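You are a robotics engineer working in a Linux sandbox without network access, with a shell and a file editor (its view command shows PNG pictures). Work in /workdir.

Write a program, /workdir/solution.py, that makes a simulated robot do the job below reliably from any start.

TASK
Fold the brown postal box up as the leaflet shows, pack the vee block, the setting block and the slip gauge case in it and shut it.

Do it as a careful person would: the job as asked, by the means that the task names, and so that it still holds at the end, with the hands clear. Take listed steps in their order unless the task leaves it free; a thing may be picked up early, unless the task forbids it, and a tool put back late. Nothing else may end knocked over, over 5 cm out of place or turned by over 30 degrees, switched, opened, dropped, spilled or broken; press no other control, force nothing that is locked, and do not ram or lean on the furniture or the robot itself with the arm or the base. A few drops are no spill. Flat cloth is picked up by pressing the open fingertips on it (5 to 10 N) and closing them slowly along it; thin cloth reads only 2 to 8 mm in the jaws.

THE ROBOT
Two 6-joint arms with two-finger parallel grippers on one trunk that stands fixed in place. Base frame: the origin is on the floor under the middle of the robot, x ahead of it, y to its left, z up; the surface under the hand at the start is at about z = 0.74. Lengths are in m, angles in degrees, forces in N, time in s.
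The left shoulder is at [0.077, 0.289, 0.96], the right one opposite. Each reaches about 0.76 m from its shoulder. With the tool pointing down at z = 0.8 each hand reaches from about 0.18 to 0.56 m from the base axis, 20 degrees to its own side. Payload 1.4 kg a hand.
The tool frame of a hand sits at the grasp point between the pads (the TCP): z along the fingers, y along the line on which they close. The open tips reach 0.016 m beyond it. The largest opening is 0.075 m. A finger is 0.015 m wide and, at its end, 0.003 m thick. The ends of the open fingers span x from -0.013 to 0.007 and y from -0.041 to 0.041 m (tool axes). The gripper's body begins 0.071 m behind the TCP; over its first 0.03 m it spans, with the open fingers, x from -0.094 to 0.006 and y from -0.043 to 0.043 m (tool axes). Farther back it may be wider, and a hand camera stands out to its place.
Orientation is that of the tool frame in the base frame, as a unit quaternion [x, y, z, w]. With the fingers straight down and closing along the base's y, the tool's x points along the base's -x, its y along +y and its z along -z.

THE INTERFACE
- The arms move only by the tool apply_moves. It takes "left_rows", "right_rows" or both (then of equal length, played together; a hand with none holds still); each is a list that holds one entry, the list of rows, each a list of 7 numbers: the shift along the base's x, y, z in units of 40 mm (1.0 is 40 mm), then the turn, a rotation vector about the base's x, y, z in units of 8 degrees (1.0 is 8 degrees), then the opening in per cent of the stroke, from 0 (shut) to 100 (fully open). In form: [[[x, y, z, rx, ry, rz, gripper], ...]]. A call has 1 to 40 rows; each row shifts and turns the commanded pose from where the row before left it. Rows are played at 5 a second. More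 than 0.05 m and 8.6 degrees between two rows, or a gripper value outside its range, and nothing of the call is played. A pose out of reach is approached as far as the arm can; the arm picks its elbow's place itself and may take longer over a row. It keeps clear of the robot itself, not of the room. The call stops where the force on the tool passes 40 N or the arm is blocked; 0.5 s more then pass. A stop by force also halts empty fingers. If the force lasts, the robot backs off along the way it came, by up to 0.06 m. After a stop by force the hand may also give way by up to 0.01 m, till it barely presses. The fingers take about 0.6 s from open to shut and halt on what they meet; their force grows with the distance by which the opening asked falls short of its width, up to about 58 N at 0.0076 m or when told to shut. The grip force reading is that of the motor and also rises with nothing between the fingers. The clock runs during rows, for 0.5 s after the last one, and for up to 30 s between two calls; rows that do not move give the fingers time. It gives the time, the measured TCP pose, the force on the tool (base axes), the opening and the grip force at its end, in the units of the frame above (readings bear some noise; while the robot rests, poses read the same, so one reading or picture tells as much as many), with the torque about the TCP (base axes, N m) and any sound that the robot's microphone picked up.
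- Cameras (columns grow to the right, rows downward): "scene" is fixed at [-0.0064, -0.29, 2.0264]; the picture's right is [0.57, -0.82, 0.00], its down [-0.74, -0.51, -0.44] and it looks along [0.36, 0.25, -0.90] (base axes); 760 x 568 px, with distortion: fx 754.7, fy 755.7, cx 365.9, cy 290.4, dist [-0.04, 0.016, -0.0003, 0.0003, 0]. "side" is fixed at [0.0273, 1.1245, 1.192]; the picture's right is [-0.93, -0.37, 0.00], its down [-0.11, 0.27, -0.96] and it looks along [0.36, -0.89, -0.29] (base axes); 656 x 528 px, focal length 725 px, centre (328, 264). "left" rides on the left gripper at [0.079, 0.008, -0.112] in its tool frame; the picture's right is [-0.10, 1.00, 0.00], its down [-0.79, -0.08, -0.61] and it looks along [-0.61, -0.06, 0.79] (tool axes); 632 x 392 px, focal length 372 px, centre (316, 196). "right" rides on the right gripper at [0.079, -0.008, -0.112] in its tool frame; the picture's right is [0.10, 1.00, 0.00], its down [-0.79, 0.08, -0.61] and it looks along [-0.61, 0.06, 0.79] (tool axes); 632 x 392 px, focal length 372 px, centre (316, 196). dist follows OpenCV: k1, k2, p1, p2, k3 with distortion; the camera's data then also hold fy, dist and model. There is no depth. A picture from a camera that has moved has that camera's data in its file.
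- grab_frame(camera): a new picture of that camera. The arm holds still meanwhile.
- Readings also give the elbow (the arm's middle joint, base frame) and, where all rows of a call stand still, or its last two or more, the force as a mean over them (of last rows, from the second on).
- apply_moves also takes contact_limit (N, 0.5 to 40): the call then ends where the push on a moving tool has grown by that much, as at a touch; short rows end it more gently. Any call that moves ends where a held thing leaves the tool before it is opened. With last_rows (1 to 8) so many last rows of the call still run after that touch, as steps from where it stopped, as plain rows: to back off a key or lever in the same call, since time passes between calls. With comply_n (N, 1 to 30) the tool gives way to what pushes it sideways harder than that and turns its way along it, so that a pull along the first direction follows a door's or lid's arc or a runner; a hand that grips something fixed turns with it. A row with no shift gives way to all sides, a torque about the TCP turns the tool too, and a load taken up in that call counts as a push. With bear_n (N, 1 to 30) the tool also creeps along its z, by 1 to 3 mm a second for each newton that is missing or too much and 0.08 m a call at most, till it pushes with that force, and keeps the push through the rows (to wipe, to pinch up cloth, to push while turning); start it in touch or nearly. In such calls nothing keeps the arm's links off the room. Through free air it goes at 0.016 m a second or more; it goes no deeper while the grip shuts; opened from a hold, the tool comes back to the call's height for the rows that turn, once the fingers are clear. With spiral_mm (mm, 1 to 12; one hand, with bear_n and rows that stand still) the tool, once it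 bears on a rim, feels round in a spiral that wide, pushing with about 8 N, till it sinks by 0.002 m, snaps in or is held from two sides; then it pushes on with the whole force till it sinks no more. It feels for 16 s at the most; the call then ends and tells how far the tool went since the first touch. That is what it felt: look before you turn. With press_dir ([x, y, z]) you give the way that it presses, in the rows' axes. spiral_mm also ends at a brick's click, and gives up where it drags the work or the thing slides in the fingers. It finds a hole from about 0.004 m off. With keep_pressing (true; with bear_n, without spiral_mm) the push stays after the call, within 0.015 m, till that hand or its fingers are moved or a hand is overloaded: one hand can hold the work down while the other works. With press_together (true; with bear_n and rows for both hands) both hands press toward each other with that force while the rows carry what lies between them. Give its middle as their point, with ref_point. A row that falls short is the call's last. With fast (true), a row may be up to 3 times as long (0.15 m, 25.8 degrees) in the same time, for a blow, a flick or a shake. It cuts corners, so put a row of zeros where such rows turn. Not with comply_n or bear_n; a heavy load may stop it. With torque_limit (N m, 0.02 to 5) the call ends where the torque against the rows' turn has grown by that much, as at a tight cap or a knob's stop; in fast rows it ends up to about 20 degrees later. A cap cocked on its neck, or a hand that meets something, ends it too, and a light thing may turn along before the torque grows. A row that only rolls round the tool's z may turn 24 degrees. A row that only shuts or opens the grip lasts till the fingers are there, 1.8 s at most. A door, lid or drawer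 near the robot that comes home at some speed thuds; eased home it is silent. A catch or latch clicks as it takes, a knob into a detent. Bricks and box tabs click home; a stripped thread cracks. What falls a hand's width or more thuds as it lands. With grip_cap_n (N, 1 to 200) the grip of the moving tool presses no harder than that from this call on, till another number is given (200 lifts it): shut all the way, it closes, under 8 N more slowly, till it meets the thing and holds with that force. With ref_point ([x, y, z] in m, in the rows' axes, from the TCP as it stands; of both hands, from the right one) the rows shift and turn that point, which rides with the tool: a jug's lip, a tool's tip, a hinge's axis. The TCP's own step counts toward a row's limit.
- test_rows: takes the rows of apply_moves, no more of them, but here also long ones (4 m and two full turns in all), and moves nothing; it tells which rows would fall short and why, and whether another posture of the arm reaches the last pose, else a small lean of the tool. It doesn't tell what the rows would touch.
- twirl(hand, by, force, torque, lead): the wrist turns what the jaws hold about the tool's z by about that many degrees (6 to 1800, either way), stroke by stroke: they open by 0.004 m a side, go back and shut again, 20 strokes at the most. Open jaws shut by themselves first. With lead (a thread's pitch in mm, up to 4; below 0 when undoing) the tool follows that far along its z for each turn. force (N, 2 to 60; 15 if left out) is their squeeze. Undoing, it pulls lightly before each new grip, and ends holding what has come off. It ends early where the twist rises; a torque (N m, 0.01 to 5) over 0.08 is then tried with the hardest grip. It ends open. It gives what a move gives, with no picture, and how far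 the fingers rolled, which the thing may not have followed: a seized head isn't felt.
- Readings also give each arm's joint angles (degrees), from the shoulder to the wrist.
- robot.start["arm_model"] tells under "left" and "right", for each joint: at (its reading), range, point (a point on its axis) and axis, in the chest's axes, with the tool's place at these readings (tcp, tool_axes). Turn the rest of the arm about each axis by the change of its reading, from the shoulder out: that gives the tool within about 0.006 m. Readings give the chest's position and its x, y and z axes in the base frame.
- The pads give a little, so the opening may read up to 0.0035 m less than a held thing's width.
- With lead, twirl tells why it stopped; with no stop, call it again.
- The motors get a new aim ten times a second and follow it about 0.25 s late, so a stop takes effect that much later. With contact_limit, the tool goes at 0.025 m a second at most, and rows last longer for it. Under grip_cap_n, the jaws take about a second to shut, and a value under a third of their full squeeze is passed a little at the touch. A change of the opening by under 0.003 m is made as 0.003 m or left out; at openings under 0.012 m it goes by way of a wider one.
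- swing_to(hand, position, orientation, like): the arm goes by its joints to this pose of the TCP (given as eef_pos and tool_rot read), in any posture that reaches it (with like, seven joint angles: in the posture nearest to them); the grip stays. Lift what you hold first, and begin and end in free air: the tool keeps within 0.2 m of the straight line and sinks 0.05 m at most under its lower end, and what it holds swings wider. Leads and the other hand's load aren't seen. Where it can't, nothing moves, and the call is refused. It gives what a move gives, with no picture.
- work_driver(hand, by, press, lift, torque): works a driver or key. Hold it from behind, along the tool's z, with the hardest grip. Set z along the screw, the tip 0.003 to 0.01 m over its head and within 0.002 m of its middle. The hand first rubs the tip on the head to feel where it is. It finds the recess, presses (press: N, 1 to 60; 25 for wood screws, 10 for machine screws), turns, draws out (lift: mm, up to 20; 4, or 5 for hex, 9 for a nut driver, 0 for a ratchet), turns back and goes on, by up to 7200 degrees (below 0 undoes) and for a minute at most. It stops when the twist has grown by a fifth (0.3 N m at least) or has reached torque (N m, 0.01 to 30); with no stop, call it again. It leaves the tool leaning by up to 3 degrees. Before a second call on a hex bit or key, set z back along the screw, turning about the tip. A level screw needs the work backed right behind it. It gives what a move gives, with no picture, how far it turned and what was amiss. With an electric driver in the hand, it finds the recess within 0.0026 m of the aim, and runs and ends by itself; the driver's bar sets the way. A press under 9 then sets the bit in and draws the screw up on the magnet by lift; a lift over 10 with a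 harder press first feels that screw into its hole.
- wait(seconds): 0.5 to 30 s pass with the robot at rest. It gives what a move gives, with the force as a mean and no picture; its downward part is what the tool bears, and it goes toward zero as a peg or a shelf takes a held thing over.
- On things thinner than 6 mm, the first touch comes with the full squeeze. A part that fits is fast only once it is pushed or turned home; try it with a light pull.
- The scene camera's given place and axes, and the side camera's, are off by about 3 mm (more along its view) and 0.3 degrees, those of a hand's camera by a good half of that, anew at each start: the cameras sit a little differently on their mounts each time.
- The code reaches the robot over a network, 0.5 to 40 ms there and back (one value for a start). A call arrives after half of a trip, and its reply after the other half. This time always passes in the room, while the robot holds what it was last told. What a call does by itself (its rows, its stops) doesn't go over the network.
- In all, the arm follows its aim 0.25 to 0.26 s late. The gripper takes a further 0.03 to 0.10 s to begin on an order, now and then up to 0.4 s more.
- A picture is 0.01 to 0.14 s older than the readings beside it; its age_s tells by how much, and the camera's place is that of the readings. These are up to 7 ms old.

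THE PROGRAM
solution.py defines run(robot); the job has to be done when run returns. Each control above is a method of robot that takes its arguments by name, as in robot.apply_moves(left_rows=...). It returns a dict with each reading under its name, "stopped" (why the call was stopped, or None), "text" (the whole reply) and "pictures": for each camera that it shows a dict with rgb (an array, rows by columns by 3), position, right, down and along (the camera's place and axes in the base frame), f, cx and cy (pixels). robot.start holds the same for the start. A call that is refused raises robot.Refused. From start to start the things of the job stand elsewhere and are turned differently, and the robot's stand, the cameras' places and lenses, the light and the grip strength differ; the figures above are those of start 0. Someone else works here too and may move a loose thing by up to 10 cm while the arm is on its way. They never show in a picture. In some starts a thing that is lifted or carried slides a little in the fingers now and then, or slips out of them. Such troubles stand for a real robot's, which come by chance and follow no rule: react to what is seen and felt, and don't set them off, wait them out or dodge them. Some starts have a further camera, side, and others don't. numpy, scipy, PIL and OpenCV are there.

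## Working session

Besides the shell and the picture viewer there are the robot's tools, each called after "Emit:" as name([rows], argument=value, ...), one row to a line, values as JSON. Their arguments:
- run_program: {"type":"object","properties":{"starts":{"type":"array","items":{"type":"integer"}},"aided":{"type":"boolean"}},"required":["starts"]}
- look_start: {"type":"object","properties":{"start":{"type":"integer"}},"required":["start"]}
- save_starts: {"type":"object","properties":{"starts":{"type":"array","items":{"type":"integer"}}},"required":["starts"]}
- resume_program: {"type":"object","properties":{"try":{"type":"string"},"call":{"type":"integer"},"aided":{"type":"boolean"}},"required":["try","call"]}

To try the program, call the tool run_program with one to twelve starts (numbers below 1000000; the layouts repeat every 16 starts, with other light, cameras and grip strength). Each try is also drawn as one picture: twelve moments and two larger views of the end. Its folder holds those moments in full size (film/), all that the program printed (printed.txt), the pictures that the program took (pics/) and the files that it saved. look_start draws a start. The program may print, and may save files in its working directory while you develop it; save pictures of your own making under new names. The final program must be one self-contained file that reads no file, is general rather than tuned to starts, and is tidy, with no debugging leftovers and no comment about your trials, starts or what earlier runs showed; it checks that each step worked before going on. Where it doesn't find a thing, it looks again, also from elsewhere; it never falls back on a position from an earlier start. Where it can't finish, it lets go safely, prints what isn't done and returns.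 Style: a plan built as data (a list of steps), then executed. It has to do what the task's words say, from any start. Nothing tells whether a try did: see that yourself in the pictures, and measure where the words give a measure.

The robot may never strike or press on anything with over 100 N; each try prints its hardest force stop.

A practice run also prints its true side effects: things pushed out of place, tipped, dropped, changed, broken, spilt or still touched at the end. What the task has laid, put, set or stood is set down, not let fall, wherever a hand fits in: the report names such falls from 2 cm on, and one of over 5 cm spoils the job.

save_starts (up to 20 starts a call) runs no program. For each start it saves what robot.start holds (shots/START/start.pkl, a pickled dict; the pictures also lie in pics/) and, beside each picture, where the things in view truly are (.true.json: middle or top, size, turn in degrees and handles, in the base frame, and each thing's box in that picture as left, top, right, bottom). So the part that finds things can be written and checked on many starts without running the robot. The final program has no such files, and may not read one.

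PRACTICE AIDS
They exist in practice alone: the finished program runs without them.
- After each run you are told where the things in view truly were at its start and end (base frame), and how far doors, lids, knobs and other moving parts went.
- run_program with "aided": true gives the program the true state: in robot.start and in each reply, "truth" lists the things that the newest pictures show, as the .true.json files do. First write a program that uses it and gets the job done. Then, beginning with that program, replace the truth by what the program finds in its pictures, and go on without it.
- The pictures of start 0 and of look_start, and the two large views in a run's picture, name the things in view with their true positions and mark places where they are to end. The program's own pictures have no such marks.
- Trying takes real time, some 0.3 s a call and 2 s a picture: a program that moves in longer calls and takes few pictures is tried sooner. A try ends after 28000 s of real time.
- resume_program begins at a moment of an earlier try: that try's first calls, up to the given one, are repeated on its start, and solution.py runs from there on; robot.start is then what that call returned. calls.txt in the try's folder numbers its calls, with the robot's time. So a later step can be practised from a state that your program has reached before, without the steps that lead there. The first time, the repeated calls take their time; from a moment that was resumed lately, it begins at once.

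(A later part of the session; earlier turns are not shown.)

```bash
cd /workdir && ls && ls dev && wc -l dev/*.py
```

```text
__pycache__
dev
geo.py
pics
runs
shots
solution.py
start0
util.py
v
__pycache__
cal15.pk
core.py
feas.py
finding.py
ident.py
job.py
maps.py
mock.py
model.py
mont.py
motion.py
moves.py
old
replay.py
shape.py
vision.py
xp.py
   168 dev/core.py
    14 dev/feas.py
   112 dev/finding.py
    41 dev/ident.py
   383 dev/job.py
    14 dev/maps.py
    51 dev/mock.py
   151 dev/model.py
    18 dev/mont.py
   387 dev/motion.py
   298 dev/moves.py
    10 dev/replay.py
    63 dev/shape.py
   296 dev/vision.py
   119 dev/xp.py
  2125 total
```

```bash
cd /workdir && cat dev/core.py dev/model.py
```

```text
import math
import re
from contextlib import suppress
from functools import lru_cache, partial
from itertools import product
from typing import Callable, NamedTuple

import cv2
import numpy as np
from scipy.sparse.csgraph import dijkstra
from scipy.spatial.distance import cdist
from scipy.spatial.transform import Rotation
from scipy.ndimage import map_coordinates

HANDS = ('left', 'right')
TABLE_Z = 0.74
CARD = 0.003
TIP = 0.016
STROKE = 0.075
UP = np.array([0.0, 0.0, 1.0])
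DOWN = np.diag([-1.0, 1.0, -1.0])
rad, deg = np.radians, np.degrees


def spin(vector):
    angle = math.hypot(*vector) + 1e-12
    K = cross_matrix(vector) / angle
    return np.eye(3) + math.sin(angle) * K + (1 - math.cos(angle)) * K @ K


def unspin(R):
    return Rotation.from_matrix(R).as_rotvec()


def about(axis, degrees):
    return spin(np.array(axis, float) * rad(degrees))


def Rx(d): return about((1, 0, 0), d)
def Ry(d): return about((0, 1, 0), d)
def Rz(d): return about((0, 0, 1), d)


def unit(v):
    v = np.asarray(v, float)
    return v / np.maximum(np.linalg.norm(v, axis=-1, keepdims=True), 1e-12)


def wrap(a):
    return (a + np.pi) % (2 * np.pi) - np.pi


def orthonormal(R):
    u, _, vt = np.linalg.svd(R)
    return u @ vt


def cross_matrix(a):
    return np.array([[0, -a[2], a[1]], [a[2], 0, -a[0]], [-a[1], a[0], 0]])


def other(hand):
    return HANDS[1 - HANDS.index(hand)]


def frame_at(x, y, yaw, height=0.0):
    return Rz(deg(yaw)), np.array([x, y, TABLE_Z + height])


def put(frame, points):
    return points @ frame[0].T + frame[1]


def relative(frame, to):
    return to[0].T @ frame[0], to[0].T @ (frame[1] - to[1])


def ramp(values, zero, one):
    return np.clip((values - zero) / (one - zero), 0, 1)


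def climb(score, x, steps, halvings=3):
    """Climb to a top of the score, one coordinate at a time, in ever shorter steps."""
    x, best = np.array(x, float), score(x)
    for scale in 0.5 ** np.arange(halvings + 1):
        for _ in range(8):
            before = best
            for step in np.vstack([np.diag(steps), -np.diag(steps)]) * scale:
                while (value := score(x + step)) > best:
                    x, best = x + step, value
            if best == before:
                break
    return best, x


class Trouble(Exception):
    """A step did not work."""


class Chain:
    """Kinematics of one arm."""

    def __init__(self, model, chest):
        self.used = [i for i, r in enumerate(model['range']) if r[1] > r[0]]
        self.q0 = rad(np.array(model['at'])[self.used])
        self.limits = rad(np.array(model['range'])[self.used])
        self.points = np.array(model['point'])[self.used] + chest
        self.axes = unit(np.array(model['axis'])[self.used])
        self.p0 = np.array(model['tcp']) + chest
        self.R0 = orthonormal(np.array(model['tool_axes']).T)
        self.K = np.array([cross_matrix(a) for a in self.axes])
        self.KK = self.K @ self.K
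        a, b = self.axes[4], self.axes[5]
        s = np.linalg.lstsq(np.c_[a, -b], self.points[5] - self.points[4], rcond=None)[0]
        wrist = self.points[5] + s[1] * b
        self.wrist = self.R0.T @ (wrist - self.p0)
        self.foot = self.points[0] * [1, 1, 0]
        side = unit(self.axes[1] * [1, 1, 0])
        out = np.cross(side, UP)
        flat = lambda p: complex((p - self.foot) @ out, p[2])
        self.shoulder = flat(self.points[1])
        self.links = np.diff([flat(p) for p in (*self.points[1:4], wrist)])
        self.azimuth0 = np.arctan2(out[1], out[0])
        self.bend0 = np.arcsin(self.R0[:, 2] @ side)
        along = unit(self.R0[:, 2] - side * (self.R0[:, 2] @ side))
        self.pitch0 = np.arctan2(along[2], along @ out)
        hinge = np.cross(along, side)
        self.roll0 = np.arctan2(hinge @ self.R0[:, 1], hinge @ self.R0[:, 0])
        self.signs = np.sign([self.axes[0, 2], -1, -self.axes[2] @ side, -self.axes[3] @ side,
                              self.axes[4] @ hinge, -self.axes[5] @ self.R0[:, 2]])

    def forward(self, q):
        """Tool place and axes, and each joint's point and axis, for rows of joint angles."""
        q = np.asarray(q, float)
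        R = np.broadcast_to(np.eye(3), q.shape[:-1] + (3, 3))
        t = np.zeros(q.shape[:-1] + (3,))
        points, axes = [], []
        for i in range(6):
            points.append(R @ self.points[i] + t)
            axes.append(R @ self.axes[i])
            d = (q[..., i] - self.q0[i])[..., None, None]
            R = R @ (np.eye(3) + np.sin(d) * self.K[i] + (1 - np.cos(d)) * self.KK[i])
            t = points[-1] - R @ self.points[i]
        return R @ self.p0 + t, R @ self.R0, np.stack(points, -2), np.stack(axes, -2)

    def inverse(self, p, R):
        """Elbow-up joint angles for rows of poses, and how far each lies beyond the arm's length."""
        wrist = p + R @ self.wrist
        azimuth = np.arctan2(wrist[..., 1] - self.foot[1], wrist[..., 0] - self.foot[0])
        out = np.stack([np.cos(azimuth), np.sin(azimuth), 0 * azimuth], -1)
        side = np.cross(UP, out)
        z = R[..., :, 2]
        lean = np.clip((z * side).sum(-1), -1, 1)
        along = unit(z - side * lean[..., None])
        pitch = wrap(np.arctan2(along[..., 2], (along * out).sum(-1)) - self.pitch0)
        hinge = np.cross(along, side)
        roll = np.arctan2((hinge * R[..., :, 1]).sum(-1), (hinge * R[..., :, 0]).sum(-1))
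        span = (((wrist - self.foot) * out).sum(-1) + 1j * wrist[..., 2]
                - self.links[2] * np.exp(1j * pitch) - self.shoulder)
        a, b = np.abs(self.links[:2])
        d = np.clip(np.abs(span), abs(a - b) + 1e-4, a + b - 1e-6)
        upper = np.angle(span) + np.arccos((a * a + d * d - b * b) / (2 * a * d))
        fore = np.angle(span) - np.arccos((b * b + d * d - a * a) / (2 * b * d))
        upper, fore = wrap(upper - np.angle(self.links[0])), wrap(fore - np.angle(self.links[1]))
        change = np.stack([azimuth - self.azimuth0, upper, fore - upper, pitch - fore,
                           np.arcsin(lean) - self.bend0, roll - self.roll0], -1)
        middle = self.limits.mean(1)
        return middle + wrap(self.q0 + self.signs * change - middle), np.abs(span) - d
from core import *


def mirrored(half):
    return half + [(-u, v) for u, v in half[::-1]]


def flipped(points):
    return [(-u, v) for u, v in points[::-1]]


# The blank in mm, as it lies flat: u runs across it, v towards the lid. name: (parent, crease, outline)
PANELS = {
    'base': (None, None, mirrored([(81.5, -71.5), (81.5, 71.5)])),
    'front': ('base', ((81.5, -71.5), (-81.5, -71.5)), mirrored([(81.5, -109.7), (81.5, -71.5)])),
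    'top': ('front', ((79, -109.7), (-79, -109.7)), mirrored([(79, -116.4), (79, -109.7)])),
    'inner': ('top', ((79, -116.4), (-79, -116.4)),
              mirrored([(28, -152), (30, -155), (60, -155), (62, -152), (77, -152), (79, -116.4)])),
    'back': ('base', ((-81.5, 71.5), (81.5, 71.5)), mirrored([(81.5, 71.5), (81.5, 109.5)])),
    'lid': ('back', ((-77, 109.5), (77, 109.5)), mirrored([(77, 109.5), (77, 114), (77, 238), (77, 242.8)])),
    'flap': ('lid', ((-72, 242.8), (72, 242.8)), mirrored([(72, 242.8), (61, 273)])),
}
for _name, _parent, _crease, _outline in (
        ('side', 'base', [(81.5, 68.1), (81.5, -68.1)], [(81.5, -68.1), (119.7, -68.1), (119.7, 68.1), (81.5, 68.1)]),
        ('front ear', 'side+', [(118, -68.1), (84.5, -68.1)],
         [(84.5, -68.1), (84.5, -117), (108, -117), (118, -97), (118, -68.1)]),
        ('back ear', 'side+', [(84.5, 68.1), (118, 68.1)],
         [(84.5, 68.1), (118, 68.1), (118, 96), (109, 115.3), (84.5, 115.3)]),
        ('wing', 'lid', [(77, 238), (77, 114)],
         [(77, 114), (85, 119), (95, 129), (102, 139), (107, 150), (107, 226), (77, 238)])):
    PANELS[_name + '+'] = (_parent, _crease, _outline)
    PANELS[_name + '-'] = (_parent.replace('+', '-'), flipped(_crease), flipped(_outline))
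SLOTS = [[(27, -62.8), (63, -62.8), (63, -66.8), (27, -66.8)], [(-63, -62.8), (-27, -62.8), (-27, -66.8), (-63, -66.8)]]
CREASES = [name for name in PANELS if name != 'base']
NAMES = list(PANELS)


class Item(NamedTuple):
    """A thing to pack: its size (mm), weight (N), colour, how light it is, and its place in the box (mm)."""
    size: tuple
    weight: float
    colour: str
    shade: int
    slot: tuple

    def bounds(self):
        return np.array(self.size) * [[-0.0005, -0.0005, 0], [0.0005, 0.0005, 0.001]]

    def corners(self):
        return np.array(list(product(*self.bounds().T)))

    def period(self):
        """The turn after which it looks much the same."""
        return np.pi if self.size[0] > 1.2 * self.size[1] else np.pi / 2


ITEMS = {'vee block': Item((45, 40, 25), 2.5, 'steel', -1, (38, -20)),
         'setting block': Item((60, 40, 20), 3.0, 'steel', 1, (-31, -20)),
         'slip gauge case': Item((72, 44, 22), 1.5, 'wood', 0, (0, 37))}
LEAFLET = np.array([[-0.21, 0, -0.02], [0.21, 0.3, 0]])
LEAFLET_LEAN = 60


def on_blank(points):
    points = np.array(points, float) / 1000
    return np.concatenate([points, np.full(points.shape[:-1] + (1,), CARD / 2)], -1)


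HINGES = {name: (on_blank(PANELS[name][1]).mean(0), unit(np.diff(on_blank(PANELS[name][1]), axis=0)[0]))
          for name in CREASES}


@lru_cache(4096)
def bend(name, angle):
    middle, way = HINGES[name]
    turn = about(way, angle)
    return turn, middle - turn @ middle


def panel_frame(name, angles):
    """A panel's turn and shift from the flat blank, in the box's frame."""
    if name == 'base':
        return np.eye(3), np.zeros(3)
    (R, t), (turn, shift) = panel_frame(PANELS[name][0], angles), bend(name, angles.get(name, 0.0))
    return R @ turn, R @ shift + t


def fold(angles):
    return {name: panel_frame(name, angles) for name in NAMES}


def carries(crease, name):
    while name is not None and name != crease:
        name = PANELS[name][0]
    return name is not None


def edge_samples(step=0.004):
    """Points along all edges: place, direction, panel, and the crease they lie on (0 for a cut edge)."""
    rows = []
    for i, name in enumerate(NAMES):
        loops = [PANELS[name][2]] + (SLOTS if name == 'base' else [])
        for loop in map(on_blank, loops):
            for a, b in zip(loop, np.roll(loop, -1, 0)):
                length = np.linalg.norm(b - a)
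                if length < 0.0038:
                    continue
                n = max(1, round(length / step))
                for p in a + (b - a) * ((np.arange(n) + 0.5) / n)[:, None]:
                    on = 0
                    for k, other in enumerate(NAMES[1:], 1):
                        if name in (other, PANELS[other][0]):
                            c, d = on_blank(PANELS[other][1])
                            s = np.clip((p - c) @ (d - c) / ((d - c) @ (d - c)), 0, 1)
                            if np.linalg.norm(c + s * (d - c) - p) < 0.0006:
                                on = k
                    if on in (0, i):
                        rows.append((p, (b - a) / length, i, on))
    return [np.array(column) for column in zip(*rows)]


EDGE_POINT, EDGE_WAY, EDGE_PANEL, EDGE_CREASE = edge_samples()
CARRIES = np.array([[carries(crease, name) for crease in CREASES] for name in NAMES])
HULLS = [cv2.convexHull(on_blank(PANELS[name][2])[:, :2].astype(np.float32))[:, 0].astype(float) for name in NAMES]
SLABS = [np.array([(u, v, z) for u, v in hull for z in (0, CARD)]) for hull in HULLS]


def slabs(pose, angles):
    """The corners of every panel, in the base frame."""
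    frame, placed = frame_at(*pose), fold(angles)
    return [put(frame, put(placed[name], slab)) for name, slab in zip(NAMES, SLABS)]


def inside(hull, points):
    """How far points lie inside a convex outline (below zero outside)."""
    ways = unit(np.roll(hull, -1, 0) - hull)
    d = points[..., None, :] - hull
    return (ways[:, 0] * d[..., 1] - ways[:, 1] * d[..., 0]).min(-1)


def first_panel(placed, eye, rays):
    """For rays from the eye (box frame): how many ray lengths away the first panel is, and which it is."""
    nearest, which = np.full(len(rays), np.inf), np.full(len(rays), -1)
    for i, name in enumerate(NAMES):
        R, t = placed[name]
        origin, d = R.T @ (eye - t), rays @ R
        with np.errstate(divide='ignore', invalid='ignore'):
            s = (CARD / 2 + np.sign(origin[2] - CARD / 2) * CARD / 2 - origin[2]) / d[:, 2]
            hit = (s > 0) & (s < nearest) & (inside(HULLS[i], origin[:2] + s[:, None] * d[:, :2]) > 0)
        nearest[hit], which[hit] = s[hit], i
    return nearest, which
```

```bash
cd /workdir && cat dev/vision.py dev/shape.py
```

```text
from model import *


class View:
    """One picture with its lens, its colours measured against the table's green, and where it was taken from."""

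    def __init__(self, name, picture, q=None, cast=None):
        self.name, self.q = name, q
        self.rgb = picture['rgb']
        self.R = orthonormal(np.array([picture['right'], picture['down'], picture['along']]).T)
        self.t = np.array(picture['position'], float)
        self.given = (self.R, self.t)
        self.f = np.array([picture['f'], picture.get('fy', picture['f'])])
        self.c = np.array([picture['cx'], picture['cy']])
        self.dist = np.array(picture['dist'], float) if picture.get('dist') is not None else np.zeros(5)
        self.size = np.array(self.rgb.shape[1::-1])
        sharp = cv2.GaussianBlur(self.rgb.astype(np.float32), (0, 0), 0.7) + 4
        soft = cv2.GaussianBlur(self.rgb.astype(np.float32), (0, 0), 1.1) + 4
        self.red = np.log(sharp[..., 0])
        self.light = np.log(sharp.mean(-1))
        warm, yellow = np.log(soft[..., 0] / soft[..., 1]), np.log(soft[..., 1] / soft[..., 2])
        self.cast = self.table_colour(warm, yellow, soft[..., 1] > 35, cast)
        self.warm, self.yellow = warm - self.cast[0], yellow - self.cast[1]
        self.card = ramp(self.warm, 0.22, 0.3) * ramp(self.warm, 0.58, 0.52) * ramp(self.yellow, -0.02, 0.04)
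        self.table = ramp(self.warm, 0.13, 0.07) * ramp(self.yellow, -0.14, -0.09)
        self.colours = {'steel': ramp(self.warm, 0.08, 0.12) * ramp(self.warm, 0.31, 0.27),
                        'wood': ramp(self.warm, 0.41, 0.46)}
        self.clear = np.ones(self.warm.shape, np.float32)

    @staticmethod
    def table_colour(warm, yellow, lit, earlier):
        green = lit & (yellow - 1.6 * warm > 0.3) & (warm < 0.02)
        if earlier is not None and green.sum() < 3000:
            return earlier
        if green.sum() < 200:
            return np.array([-0.15, 0.2])
        return np.array([np.median(warm[green]), np.median(yellow[green])])

    def project(self, points):
        d = (np.asarray(points) - self.t) @ self.R
        depth = np.maximum(d[..., 2], 1e-3)
        x, y = d[..., 0] / depth, d[..., 1] / depth
        k1, k2, p1, p2, k3 = self.dist
        r2 = np.minimum(x * x + y * y, 1.5)
        k = 1 + r2 * (k1 + r2 * (k2 + r2 * k3))
        return np.stack([x * k + 2 * p1 * x * y + p2 * (r2 + 2 * x * x),
                         y * k + p1 * (r2 + 2 * y * y) + 2 * p2 * x * y], -1) * self.f + self.c

    def rays(self, pixels):
        lens = np.array([[self.f[0], 0, self.c[0]], [0, self.f[1], self.c[1]], [0, 0, 1]])
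        xy = cv2.undistortPoints(np.array(pixels, float).reshape(-1, 1, 2), lens, self.dist)[:, 0]
        return np.c_[xy, np.ones(len(xy))] @ self.R.T

    def on_table(self, pixels, height=0.0):
        rays = self.rays(pixels)
        return (self.t + rays * (TABLE_Z + height - self.t[2]) / np.minimum(rays[:, 2:], -0.01))[:, :2]

    def outline(self, corners):
        """The outline of a convex solid, in sixteenths of a pixel."""
        return cv2.convexHull(np.int32(np.clip(self.project(corners), -2000, 2000) * 16))

    def hide(self, corners):
        """Take what lies behind a convex solid as unseen."""
        ahead = corners[(corners - self.t) @ self.R[:, 2] > 0.04]
        if len(ahead):
            cv2.fillConvexPoly(self.clear, self.outline(ahead), 0, shift=4)

    def total(self, layer, solids):
        """The sum of a layer over the pixels that these convex solids cover."""
        cover = np.zeros(layer.shape, np.uint8)
        for corners in solids:
            cv2.fillConvexPoly(cover, self.outline(corners), 1, shift=4)
        x, y, w, h = cv2.boundingRect(cover)
        return float((layer[y:y + h, x:x + w] * cover[y:y + h, x:x + w]).sum())

    def holds(self, pixels, margin=2):
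        return ((pixels >= margin) & (pixels <= self.size - 1 - margin)).all(-1)

    @staticmethod
    def sample(image, pixels):
        return map_coordinates(image, [pixels[..., 1], pixels[..., 0]], order=1, mode='nearest')


# The outline of a finger as its camera sees it, in mm: tool x, distance out from its pad, tool z.
FINGER = np.array([[5.5, 22.6, -48.5], [5.5, 19.7, -41.5], [5.5, 16, -32.5], [5.5, 11.7, -22.5], [5.5, 6.9, -9.5],
                   [5.5, 5.1, 1.5], [5.5, 2.7, 14.5], [5.5, 0, 14.5], [-5.3, 0, 14.5], [-10.7, 0, 8.5],
                   [-17.8, 0, 0.5], [-25.5, 0, -11.5], [-33.6, 0, -23.5]]) / 1000

SLACK = rad([0.1, 0.1, 0.12, 0.25, 0.25, 0.4])


class World:
    """What is known of the arms' errors, the cameras' errors and the box, with its uncertainty."""

    def __init__(self, chains):
        self.chains = chains
        spreads = {'box': [1.0, 1.0, 3.0], 'creases': rad([0.3] * len(CREASES)), 'play': np.ones(6)}
        for name in ('scene', 'side'):
            spreads[name] = [0.004, 0.004, 0.008, *rad([0.35] * 3)]
        for hand in HANDS:
            spreads[hand] = [0.0012, 0.0012, 0.002, *rad([0.15] * 3)]
            spreads[hand + ' joints'] = rad([1.0, 0.8, 1.2, 2.5, 2.0, 2.5])
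            spreads[hand + ' slack'] = SLACK
            spreads[hand + ' foot'] = [0.011, 0.011, 0.003, 0.01, 0.01, 0.001]
        ends = np.cumsum([len(s) for s in spreads.values()])
        self.at = {name: slice(end - len(s), end) for (name, s), end in zip(spreads.items(), ends)}
        self.x = np.zeros(ends[-1])
        self.P = np.diag(np.concatenate(list(spreads.values())) ** 2)

    def reset(self, index, value, spread):
        self.x[index] = value
        self.P[index, :] = 0
        self.P[:, index] = 0
        self.P[index, index] = np.diag(np.square(spread)) if isinstance(index, slice) else spread ** 2

    def loosen(self, shift, turn):
        i = self.at['box']
        self.P[i, i] += np.diag([shift, shift, rad(turn)]) ** 2

    def expect(self, **creases):
        for name, (angle, spread) in creases.items():
            self.reset(self.at['creases'].start + CREASES.index(name), rad(angle), rad(spread))

    def angles(self):
        return dict(zip(CREASES, deg(self.x[self.at['creases']])))

    def box(self, x=None):
        u, v, yaw = (self.x if x is None else x)[self.at['box']]
        return Rz(deg(yaw)), np.array([u, v, TABLE_Z])

    def joint_error(self, hand):
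        return self.x[self.at[hand + ' joints']] + self.x[self.at[hand + ' slack']]

    def foot(self, hand):
        """The turn and shift by which a whole arm stands off its place."""
        error, shoulder = self.x[self.at[hand + ' foot']], self.chains[hand].points[1]
        return spin(error[3:]), shoulder + error[:3] - spin(error[3:]) @ shoulder

    def arm(self, hand, q):
        """Where the tool and the joints truly are at these readings."""
        p, R, points, axes = self.chains[hand].forward(q + self.joint_error(hand))
        turn, shift = self.foot(hand)
        return p @ turn.T + shift, turn @ R, points @ turn.T + shift, axes @ turn.T

    def aim(self, view):
        """Put the view's camera where it truly is; return how its shift and turn against the box follow the state."""
        R, t = view.given
        J = np.zeros((6, len(self.x)))
        mount = self.x[self.at[view.name]] + self.x[self.at['play']]
        if view.name in HANDS:
            p0, R0 = self.chains[view.name].forward(view.q)[:2]
            p1, R1, points, axes = self.arm(view.name, view.q)
            R, t = R1 @ R0.T @ R, p1 + R1 @ R0.T @ (t - p0)
            J[:, self.at[view.name + ' joints']] = np.vstack([np.cross(axes, t - points).T, axes.T])
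            J[:, self.at[view.name + ' slack']] = J[:, self.at[view.name + ' joints']]
            J[:, self.at[view.name + ' foot']] = np.block([[np.eye(3), -cross_matrix(t - points[1])], [0 * R, np.eye(3)]])
        J[:, self.at[view.name]] = J[:, self.at['play']] = np.kron(np.eye(2), R)
        view.R, view.t = R @ spin(mount[3:]), t + R @ mount[:3]
        i = self.at['box'].start
        J[0, i] = J[1, i + 1] = J[5, i + 2] = -1
        J[:3, i + 2] = -np.cross(UP, view.t - self.box()[1])
        return J

    def fit_mount(self, view):
        """Learn from the outline of the open fingers how a hand's camera sits."""
        p, R = self.chains[view.name].forward(view.q)[:2]
        parts = (np.arange(3)[:, None, None] + 0.5) / 3
        outlines = [((FINGER + [0, STROKE / 2, 0]) * [1, s, 1]) @ R.T + p for s in (-1, 1)]
        points = np.concatenate([(o[:-1] + np.diff(o, axis=0) * parts).reshape(-1, 3) for o in outlines])
        ways = np.concatenate([np.tile(unit(np.diff(o, axis=0)), (3, 1)) for o in outlines])

        def seen(mount, points):
            view.R, view.t = view.given[0] @ spin(mount[3:]), view.given[1] + view.given[0] @ mount[:3]
            return view.project(points)

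        at = self.at[view.name]
        mount, prior = np.zeros(6), np.linalg.inv(self.P[at, at])
        layers = np.exp(view.light) / np.exp(view.light).mean(), 2 * view.warm
        for reach in (14, 10, 7, 5, 4, 3, 3):
            pixels = seen(mount, points)
            normal = unit(seen(mount, points + 0.001 * ways) - pixels)[:, ::-1] * [1, -1]
            H = np.stack([((seen(mount + 1e-5 * e, points) - pixels) * normal).sum(1) / 1e-5 for e in np.eye(6)], 1)
            s = np.arange(-reach - 1, reach + 1.1, 0.5)
            line = np.stack([view.sample(layer, pixels[:, None] + s[:, None] * normal[:, None]) for layer in layers], -1)
            offset, strength = peaks(np.linalg.norm(line[:, 4:] - line[:, :-4], axis=-1)
                                     * (1 - 0.3 * (s[2:-2] / reach) ** 2), s[2:-2])
            step, information = robust_step(H[strength > 0.08], offset[strength > 0.08], 0.3 * reach, prior, -mount)
            mount = mount + step
        self.x[at], self.P[at, at] = mount, np.linalg.inv(information)

    def edges(self, view):
        """The box's edges that the view should show."""
        Rb, tb = self.box()
        angles = self.angles()
        placed = fold(angles)
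        R = np.array([placed[n][0] for n in NAMES])[EDGE_PANEL]
        t = np.array([placed[n][1] for n in NAMES])[EDGE_PANEL]
        p = np.einsum('nij,nj->ni', R, EDGE_POINT) + t
        way = np.einsum('nij,nj->ni', R, EDGE_WAY)
        face = R[:, :, 2]
        out = np.cross(way, face)
        eye = Rb.T @ (view.t - tb)
        across = unit(np.cross(way, p - eye))
        across *= np.sign((across * out).sum(1))[:, None]
        p = p + face * np.sign((face * across).sum(1))[:, None] * CARD / 2
        bent = np.array([1e3] + [abs(angles[n]) for n in CREASES])[EDGE_CREASE] > 30
        reach = np.linalg.norm(p - eye, axis=1)
        pixel = (reach / view.f[0])[:, None]
        front, _ = first_panel(placed, eye, p - eye - across * pixel)
        _, behind = first_panel(placed, eye, p - eye + across * pixel * 3)
        points = p @ Rb.T + tb
        pixels = view.project(points)
        keep = bent & ((1 - front) * reach < 0.006) & view.holds(pixels, 3) & ((points - view.t) @ view.R[:, 2] > 0.03)
        keep &= np.abs((unit(p - eye) * way).sum(1)) < 0.95
        tangent = unit(view.project(points + 0.001 * way @ Rb.T) - pixels)
        normal = np.c_[tangent[:, 1], -tangent[:, 0]]
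        normal *= np.sign(((view.project(points + 0.001 * across @ Rb.T) - pixels) * normal).sum(1))[:, None]
        hinges = []
        for name in CREASES:
            R, t = placed[name]
            hinges.append((on_blank(PANELS[name][1]) @ R.T + t) @ Rb.T + tb)
        hinges = np.array(hinges)
        swing = np.cross(unit(hinges[:, 1] - hinges[:, 0]), points[keep, None] - hinges[:, 0])
        swing *= CARRIES[EDGE_PANEL[keep]][..., None]
        return points[keep], pixels[keep], normal[keep], swing, behind[keep] < 0, np.flatnonzero(keep)

    def slopes(self, view, points, normal, swing=None):
        """How points move along picture normals with the state."""
        J = self.aim(view)
        pixels = view.project(points)
        by_point = np.stack([((view.project(points + 1e-4 * e) - pixels) * normal).sum(1) / 1e-4 for e in np.eye(3)], 1)
        H = -np.c_[by_point, np.cross(points - view.t, by_point)] @ J
        if swing is not None:
            H[:, self.at['creases']] = np.einsum('nki,ni->nk', swing, by_point)
        return H

    def fit(self, view):
        """Pull the model's edges onto the picture's and learn from it. Returns how many edges agreed, of how many."""
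        self.reset(self.at['play'], 0, [0.0006] * 3 + [0.003] * 3)
        x0, prior = self.x.copy(), np.linalg.inv(self.P)
        P, agreed, seen = self.P, 0, 0
        for shrink in (1, 1, 0.8, 0.6, 0.45, 0.3, 0.2, 0.12, 0.06, 0, 0, 0):
            self.aim(view)
            points, pixels, normal, swing, free, index = self.edges(view)
            if free.sum() < 8:
                break
            H = self.slopes(view, points, normal, swing)
            reach = np.clip(2.5 * shrink * np.sqrt(np.einsum('ni,ij,nj->n', H, self.P, H)), 3, 60)
            offset, found = outline_offsets(view, pixels, normal, reach)
            found &= free
            seen = free.sum()
            H, offset, reach = H[found], offset[found], reach[found]
            step = np.zeros(len(x0))
            for _ in range(4):
                miss = offset - H @ step
                weight = 1 / (1 + (miss / (0.4 * reach)) ** 2) ** 2 / (0.35 * reach) ** 2
                information = prior + H.T @ (H * weight[:, None])
                step = np.linalg.solve(information, H.T @ (weight * offset) + prior @ (x0 - self.x))
            self.x += step
            P, agreed = np.linalg.inv(information), (np.abs(offset - H @ step) < 1.2).sum()
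        self.P = (P + P.T) / 2
        self.aim(view)
        return agreed, seen


def outline_offsets(view, pixels, normal, reach):
    """Along each normal, where card gives way to table."""
    far = int(np.ceil(reach.max())) + 4
    s = np.arange(-far, far + 0.1, 0.5)
    line = pixels[:, None] + s[:, None] * normal[:, None]
    card, table, red = (view.sample(image, line) for image in (view.card, view.table, view.red))
    s, middle = s[8:-8], slice(8, -8)
    shifted = lambda a, k: a[:, 8 + k:a.shape[1] - 8 + k]
    score = (np.maximum(shifted(card, -5), shifted(card, -8)) * np.maximum(shifted(table, 4), shifted(table, 8))
             * (shifted(np.exp(red), -2) - shifted(np.exp(red), 2)) / shifted(np.exp(red), -4))
    score = score * (np.abs(s) <= reach[:, None]) * view.holds(line[:, middle]) * (1 - 0.4 * (s / reach[:, None]) ** 2)
    k = np.clip(score.argmax(1), 1, len(s) - 2)
    a, b, c = (score[np.arange(len(k)), k + d] for d in (-1, 0, 1))
    return s[k] + 0.5 * np.clip(0.5 * (a - c) / np.minimum(a - 2 * b + c, -1e-6), -1, 1), b > 0.08


def peaks(score, s):
    """Where along s each row of scores is highest, and how high."""
    k = np.clip(score.argmax(1), 1, len(s) - 2)
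    a, b, c = (score[np.arange(len(k)), k + d] for d in (-1, 0, 1))
    return s[k] + (s[1] - s[0]) * np.clip(0.5 * (a - c) / np.minimum(a - 2 * b + c, -1e-6), -1, 1), b


def robust_step(H, offset, scale, prior, pull):
    """The change of state that explains most of the offsets, and the information that it rests on."""
    step = np.zeros(len(pull))
    for _ in range(5):
        weight = 1 / (1 + ((offset - H @ step) / scale) ** 2) ** 2 / scale ** 2
        information = prior + H.T @ (H * weight[:, None])
        step = np.linalg.solve(information, H.T @ (weight * offset) + prior @ pull)
    return step, information
from vision import *

# Balls that stand for the hand, in mm: tool x, y, z and radius. A finger's y is counted out from its pad.
FINGER_BALLS = np.array([
    [4, 1.4, 14.5, 1.6], [-3.5, 1.4, 14.5, 1.6], [3, 2.5, 3, 3], [-12, 2.5, 3, 3], [2, 4, -11, 4.5], [-20, 4, -11, 4.5],
    [-1, 7, -26, 7.5], [-16, 7, -26, 7.5], [-31, 7, -28, 7.5], [-4, 13, -46, 12], [-26, 13, -46, 12],
    [-48, 11, -44, 11], [-68, 12, -51, 10], [-86, 12, -55, 10], [-6, 16, -62, 13], [-82, 16, -62, 13]]) / 1000
HAND_BALLS = np.array([
    [-44, 0, -90, 33], [-44, 0, -115, 33], [-44, 0, -140, 35], [-44, 0, -166, 40],
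    [-18, 30, -72, 19], [-18, -30, -72, 19], [-70, 30, -72, 19], [-70, -30, -72, 19], [-14, 0, -72, 19],
    [-74, 0, -72, 19], [0, 0, -114, 10], [20, 0, -114, 10], [40, 0, -114, 11], [60, 0, -114, 12],
    [83, 0, -117, 24]]) / 1000
LINK_RADII = np.array([40, 45, 40, 55, 42, 36, 36, 36, 36, 40, 40]) / 1000
RADII = np.r_[FINGER_BALLS[:, 3], FINGER_BALLS[:, 3], HAND_BALLS[:, 3], LINK_RADII]
HAND_COUNT = len(RADII) - len(LINK_RADII)
BALL_DEPTH = np.r_[TIP - FINGER_BALLS[:, 2], TIP - FINGER_BALLS[:, 2], np.ones(len(HAND_BALLS) + len(LINK_RADII))]
COARSE = (RADII > 0.005) | (BALL_DEPTH < 0.002)
CHEST = np.array([[-0.15, -0.42, 0.75], [0.17, 0.42, 0.825]])


def arm_balls(chain, posture, opening):
    """Centres of balls that cover an arm, for rows of postures: fingers, hand, wrist, links."""
    p, R, points, axes = posture
    spread = np.broadcast_to(opening, p.shape[:-1])[..., None, None] * np.array([0, 0.5, 0])
    finger = FINGER_BALLS[:, :3] + spread
    local = np.concatenate([finger, finger * [1, -1, 1], HAND_BALLS[:, :3] + 0 * spread], -2)
    shoulder, elbow, knuckle = points[..., 1, :], points[..., 2, :], points[..., 3, :]
    wrist = p + R @ chain.wrist
    fore = knuckle - elbow
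    crook = np.cross(unit(fore), axes[..., 1, :]) * 0.06
    links = [(wrist + knuckle) / 2, knuckle, wrist + unit(points[..., 4, :] - wrist) * 0.055, elbow]
    links += [elbow + s * fore + (1 - s) * crook for s in (0.2, 0.35, 0.5, 0.65, 0.8)]
    links += [shoulder + s * (elbow - shoulder) for s in (0.4, 0.7)]
    return np.concatenate([p[..., None, :] + local @ np.swapaxes(R, -1, -2), np.stack(links, -2)], -2)


def arm_solids(centres, spare):
    """Convex solids round an arm's balls: each finger, the palm, the camera and its stalk, and the links."""
    round_about = unit([way for way in product((-1, 0, 1), repeat=3) if any(way)])
    balls = centres[:, None] + (RADII + spare)[:, None, None] * round_about
    f, h = len(FINGER_BALLS), HAND_COUNT
    parts = [balls[:f], balls[f:2 * f], balls[2 * f:h - 5], balls[h - 5:h - 1], balls[h - 1], balls[h:h + 3],
             balls[[h + 1, h + 4]], balls[h + 3:h + 5], balls[[h + 3, -2]]]
    return [part.reshape(-1, 3) for part in parts]


def panel_gaps(placed, centres, names=NAMES):
    """How far points (box frame) are from the nearest of these panels."""
    gap = np.full(centres.shape[:-1], np.inf)
    for name in names:
        R, t = placed[name]
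        local = (centres - t) @ R
        gap = np.minimum(gap, np.hypot(np.maximum(-inside(HULLS[NAMES.index(name)], local[..., :2]), 0),
                                       np.maximum(np.abs(local[..., 2] - CARD / 2) - CARD / 2, 0)))
    return gap


def block_gaps(corners, points):
    return np.linalg.norm(np.maximum(np.maximum(corners[0] - points, points - corners[1]), 0), axis=-1)


def block_corners(R, t, bounds):
    return put((R, t), np.array(list(product(*bounds.T))))
```

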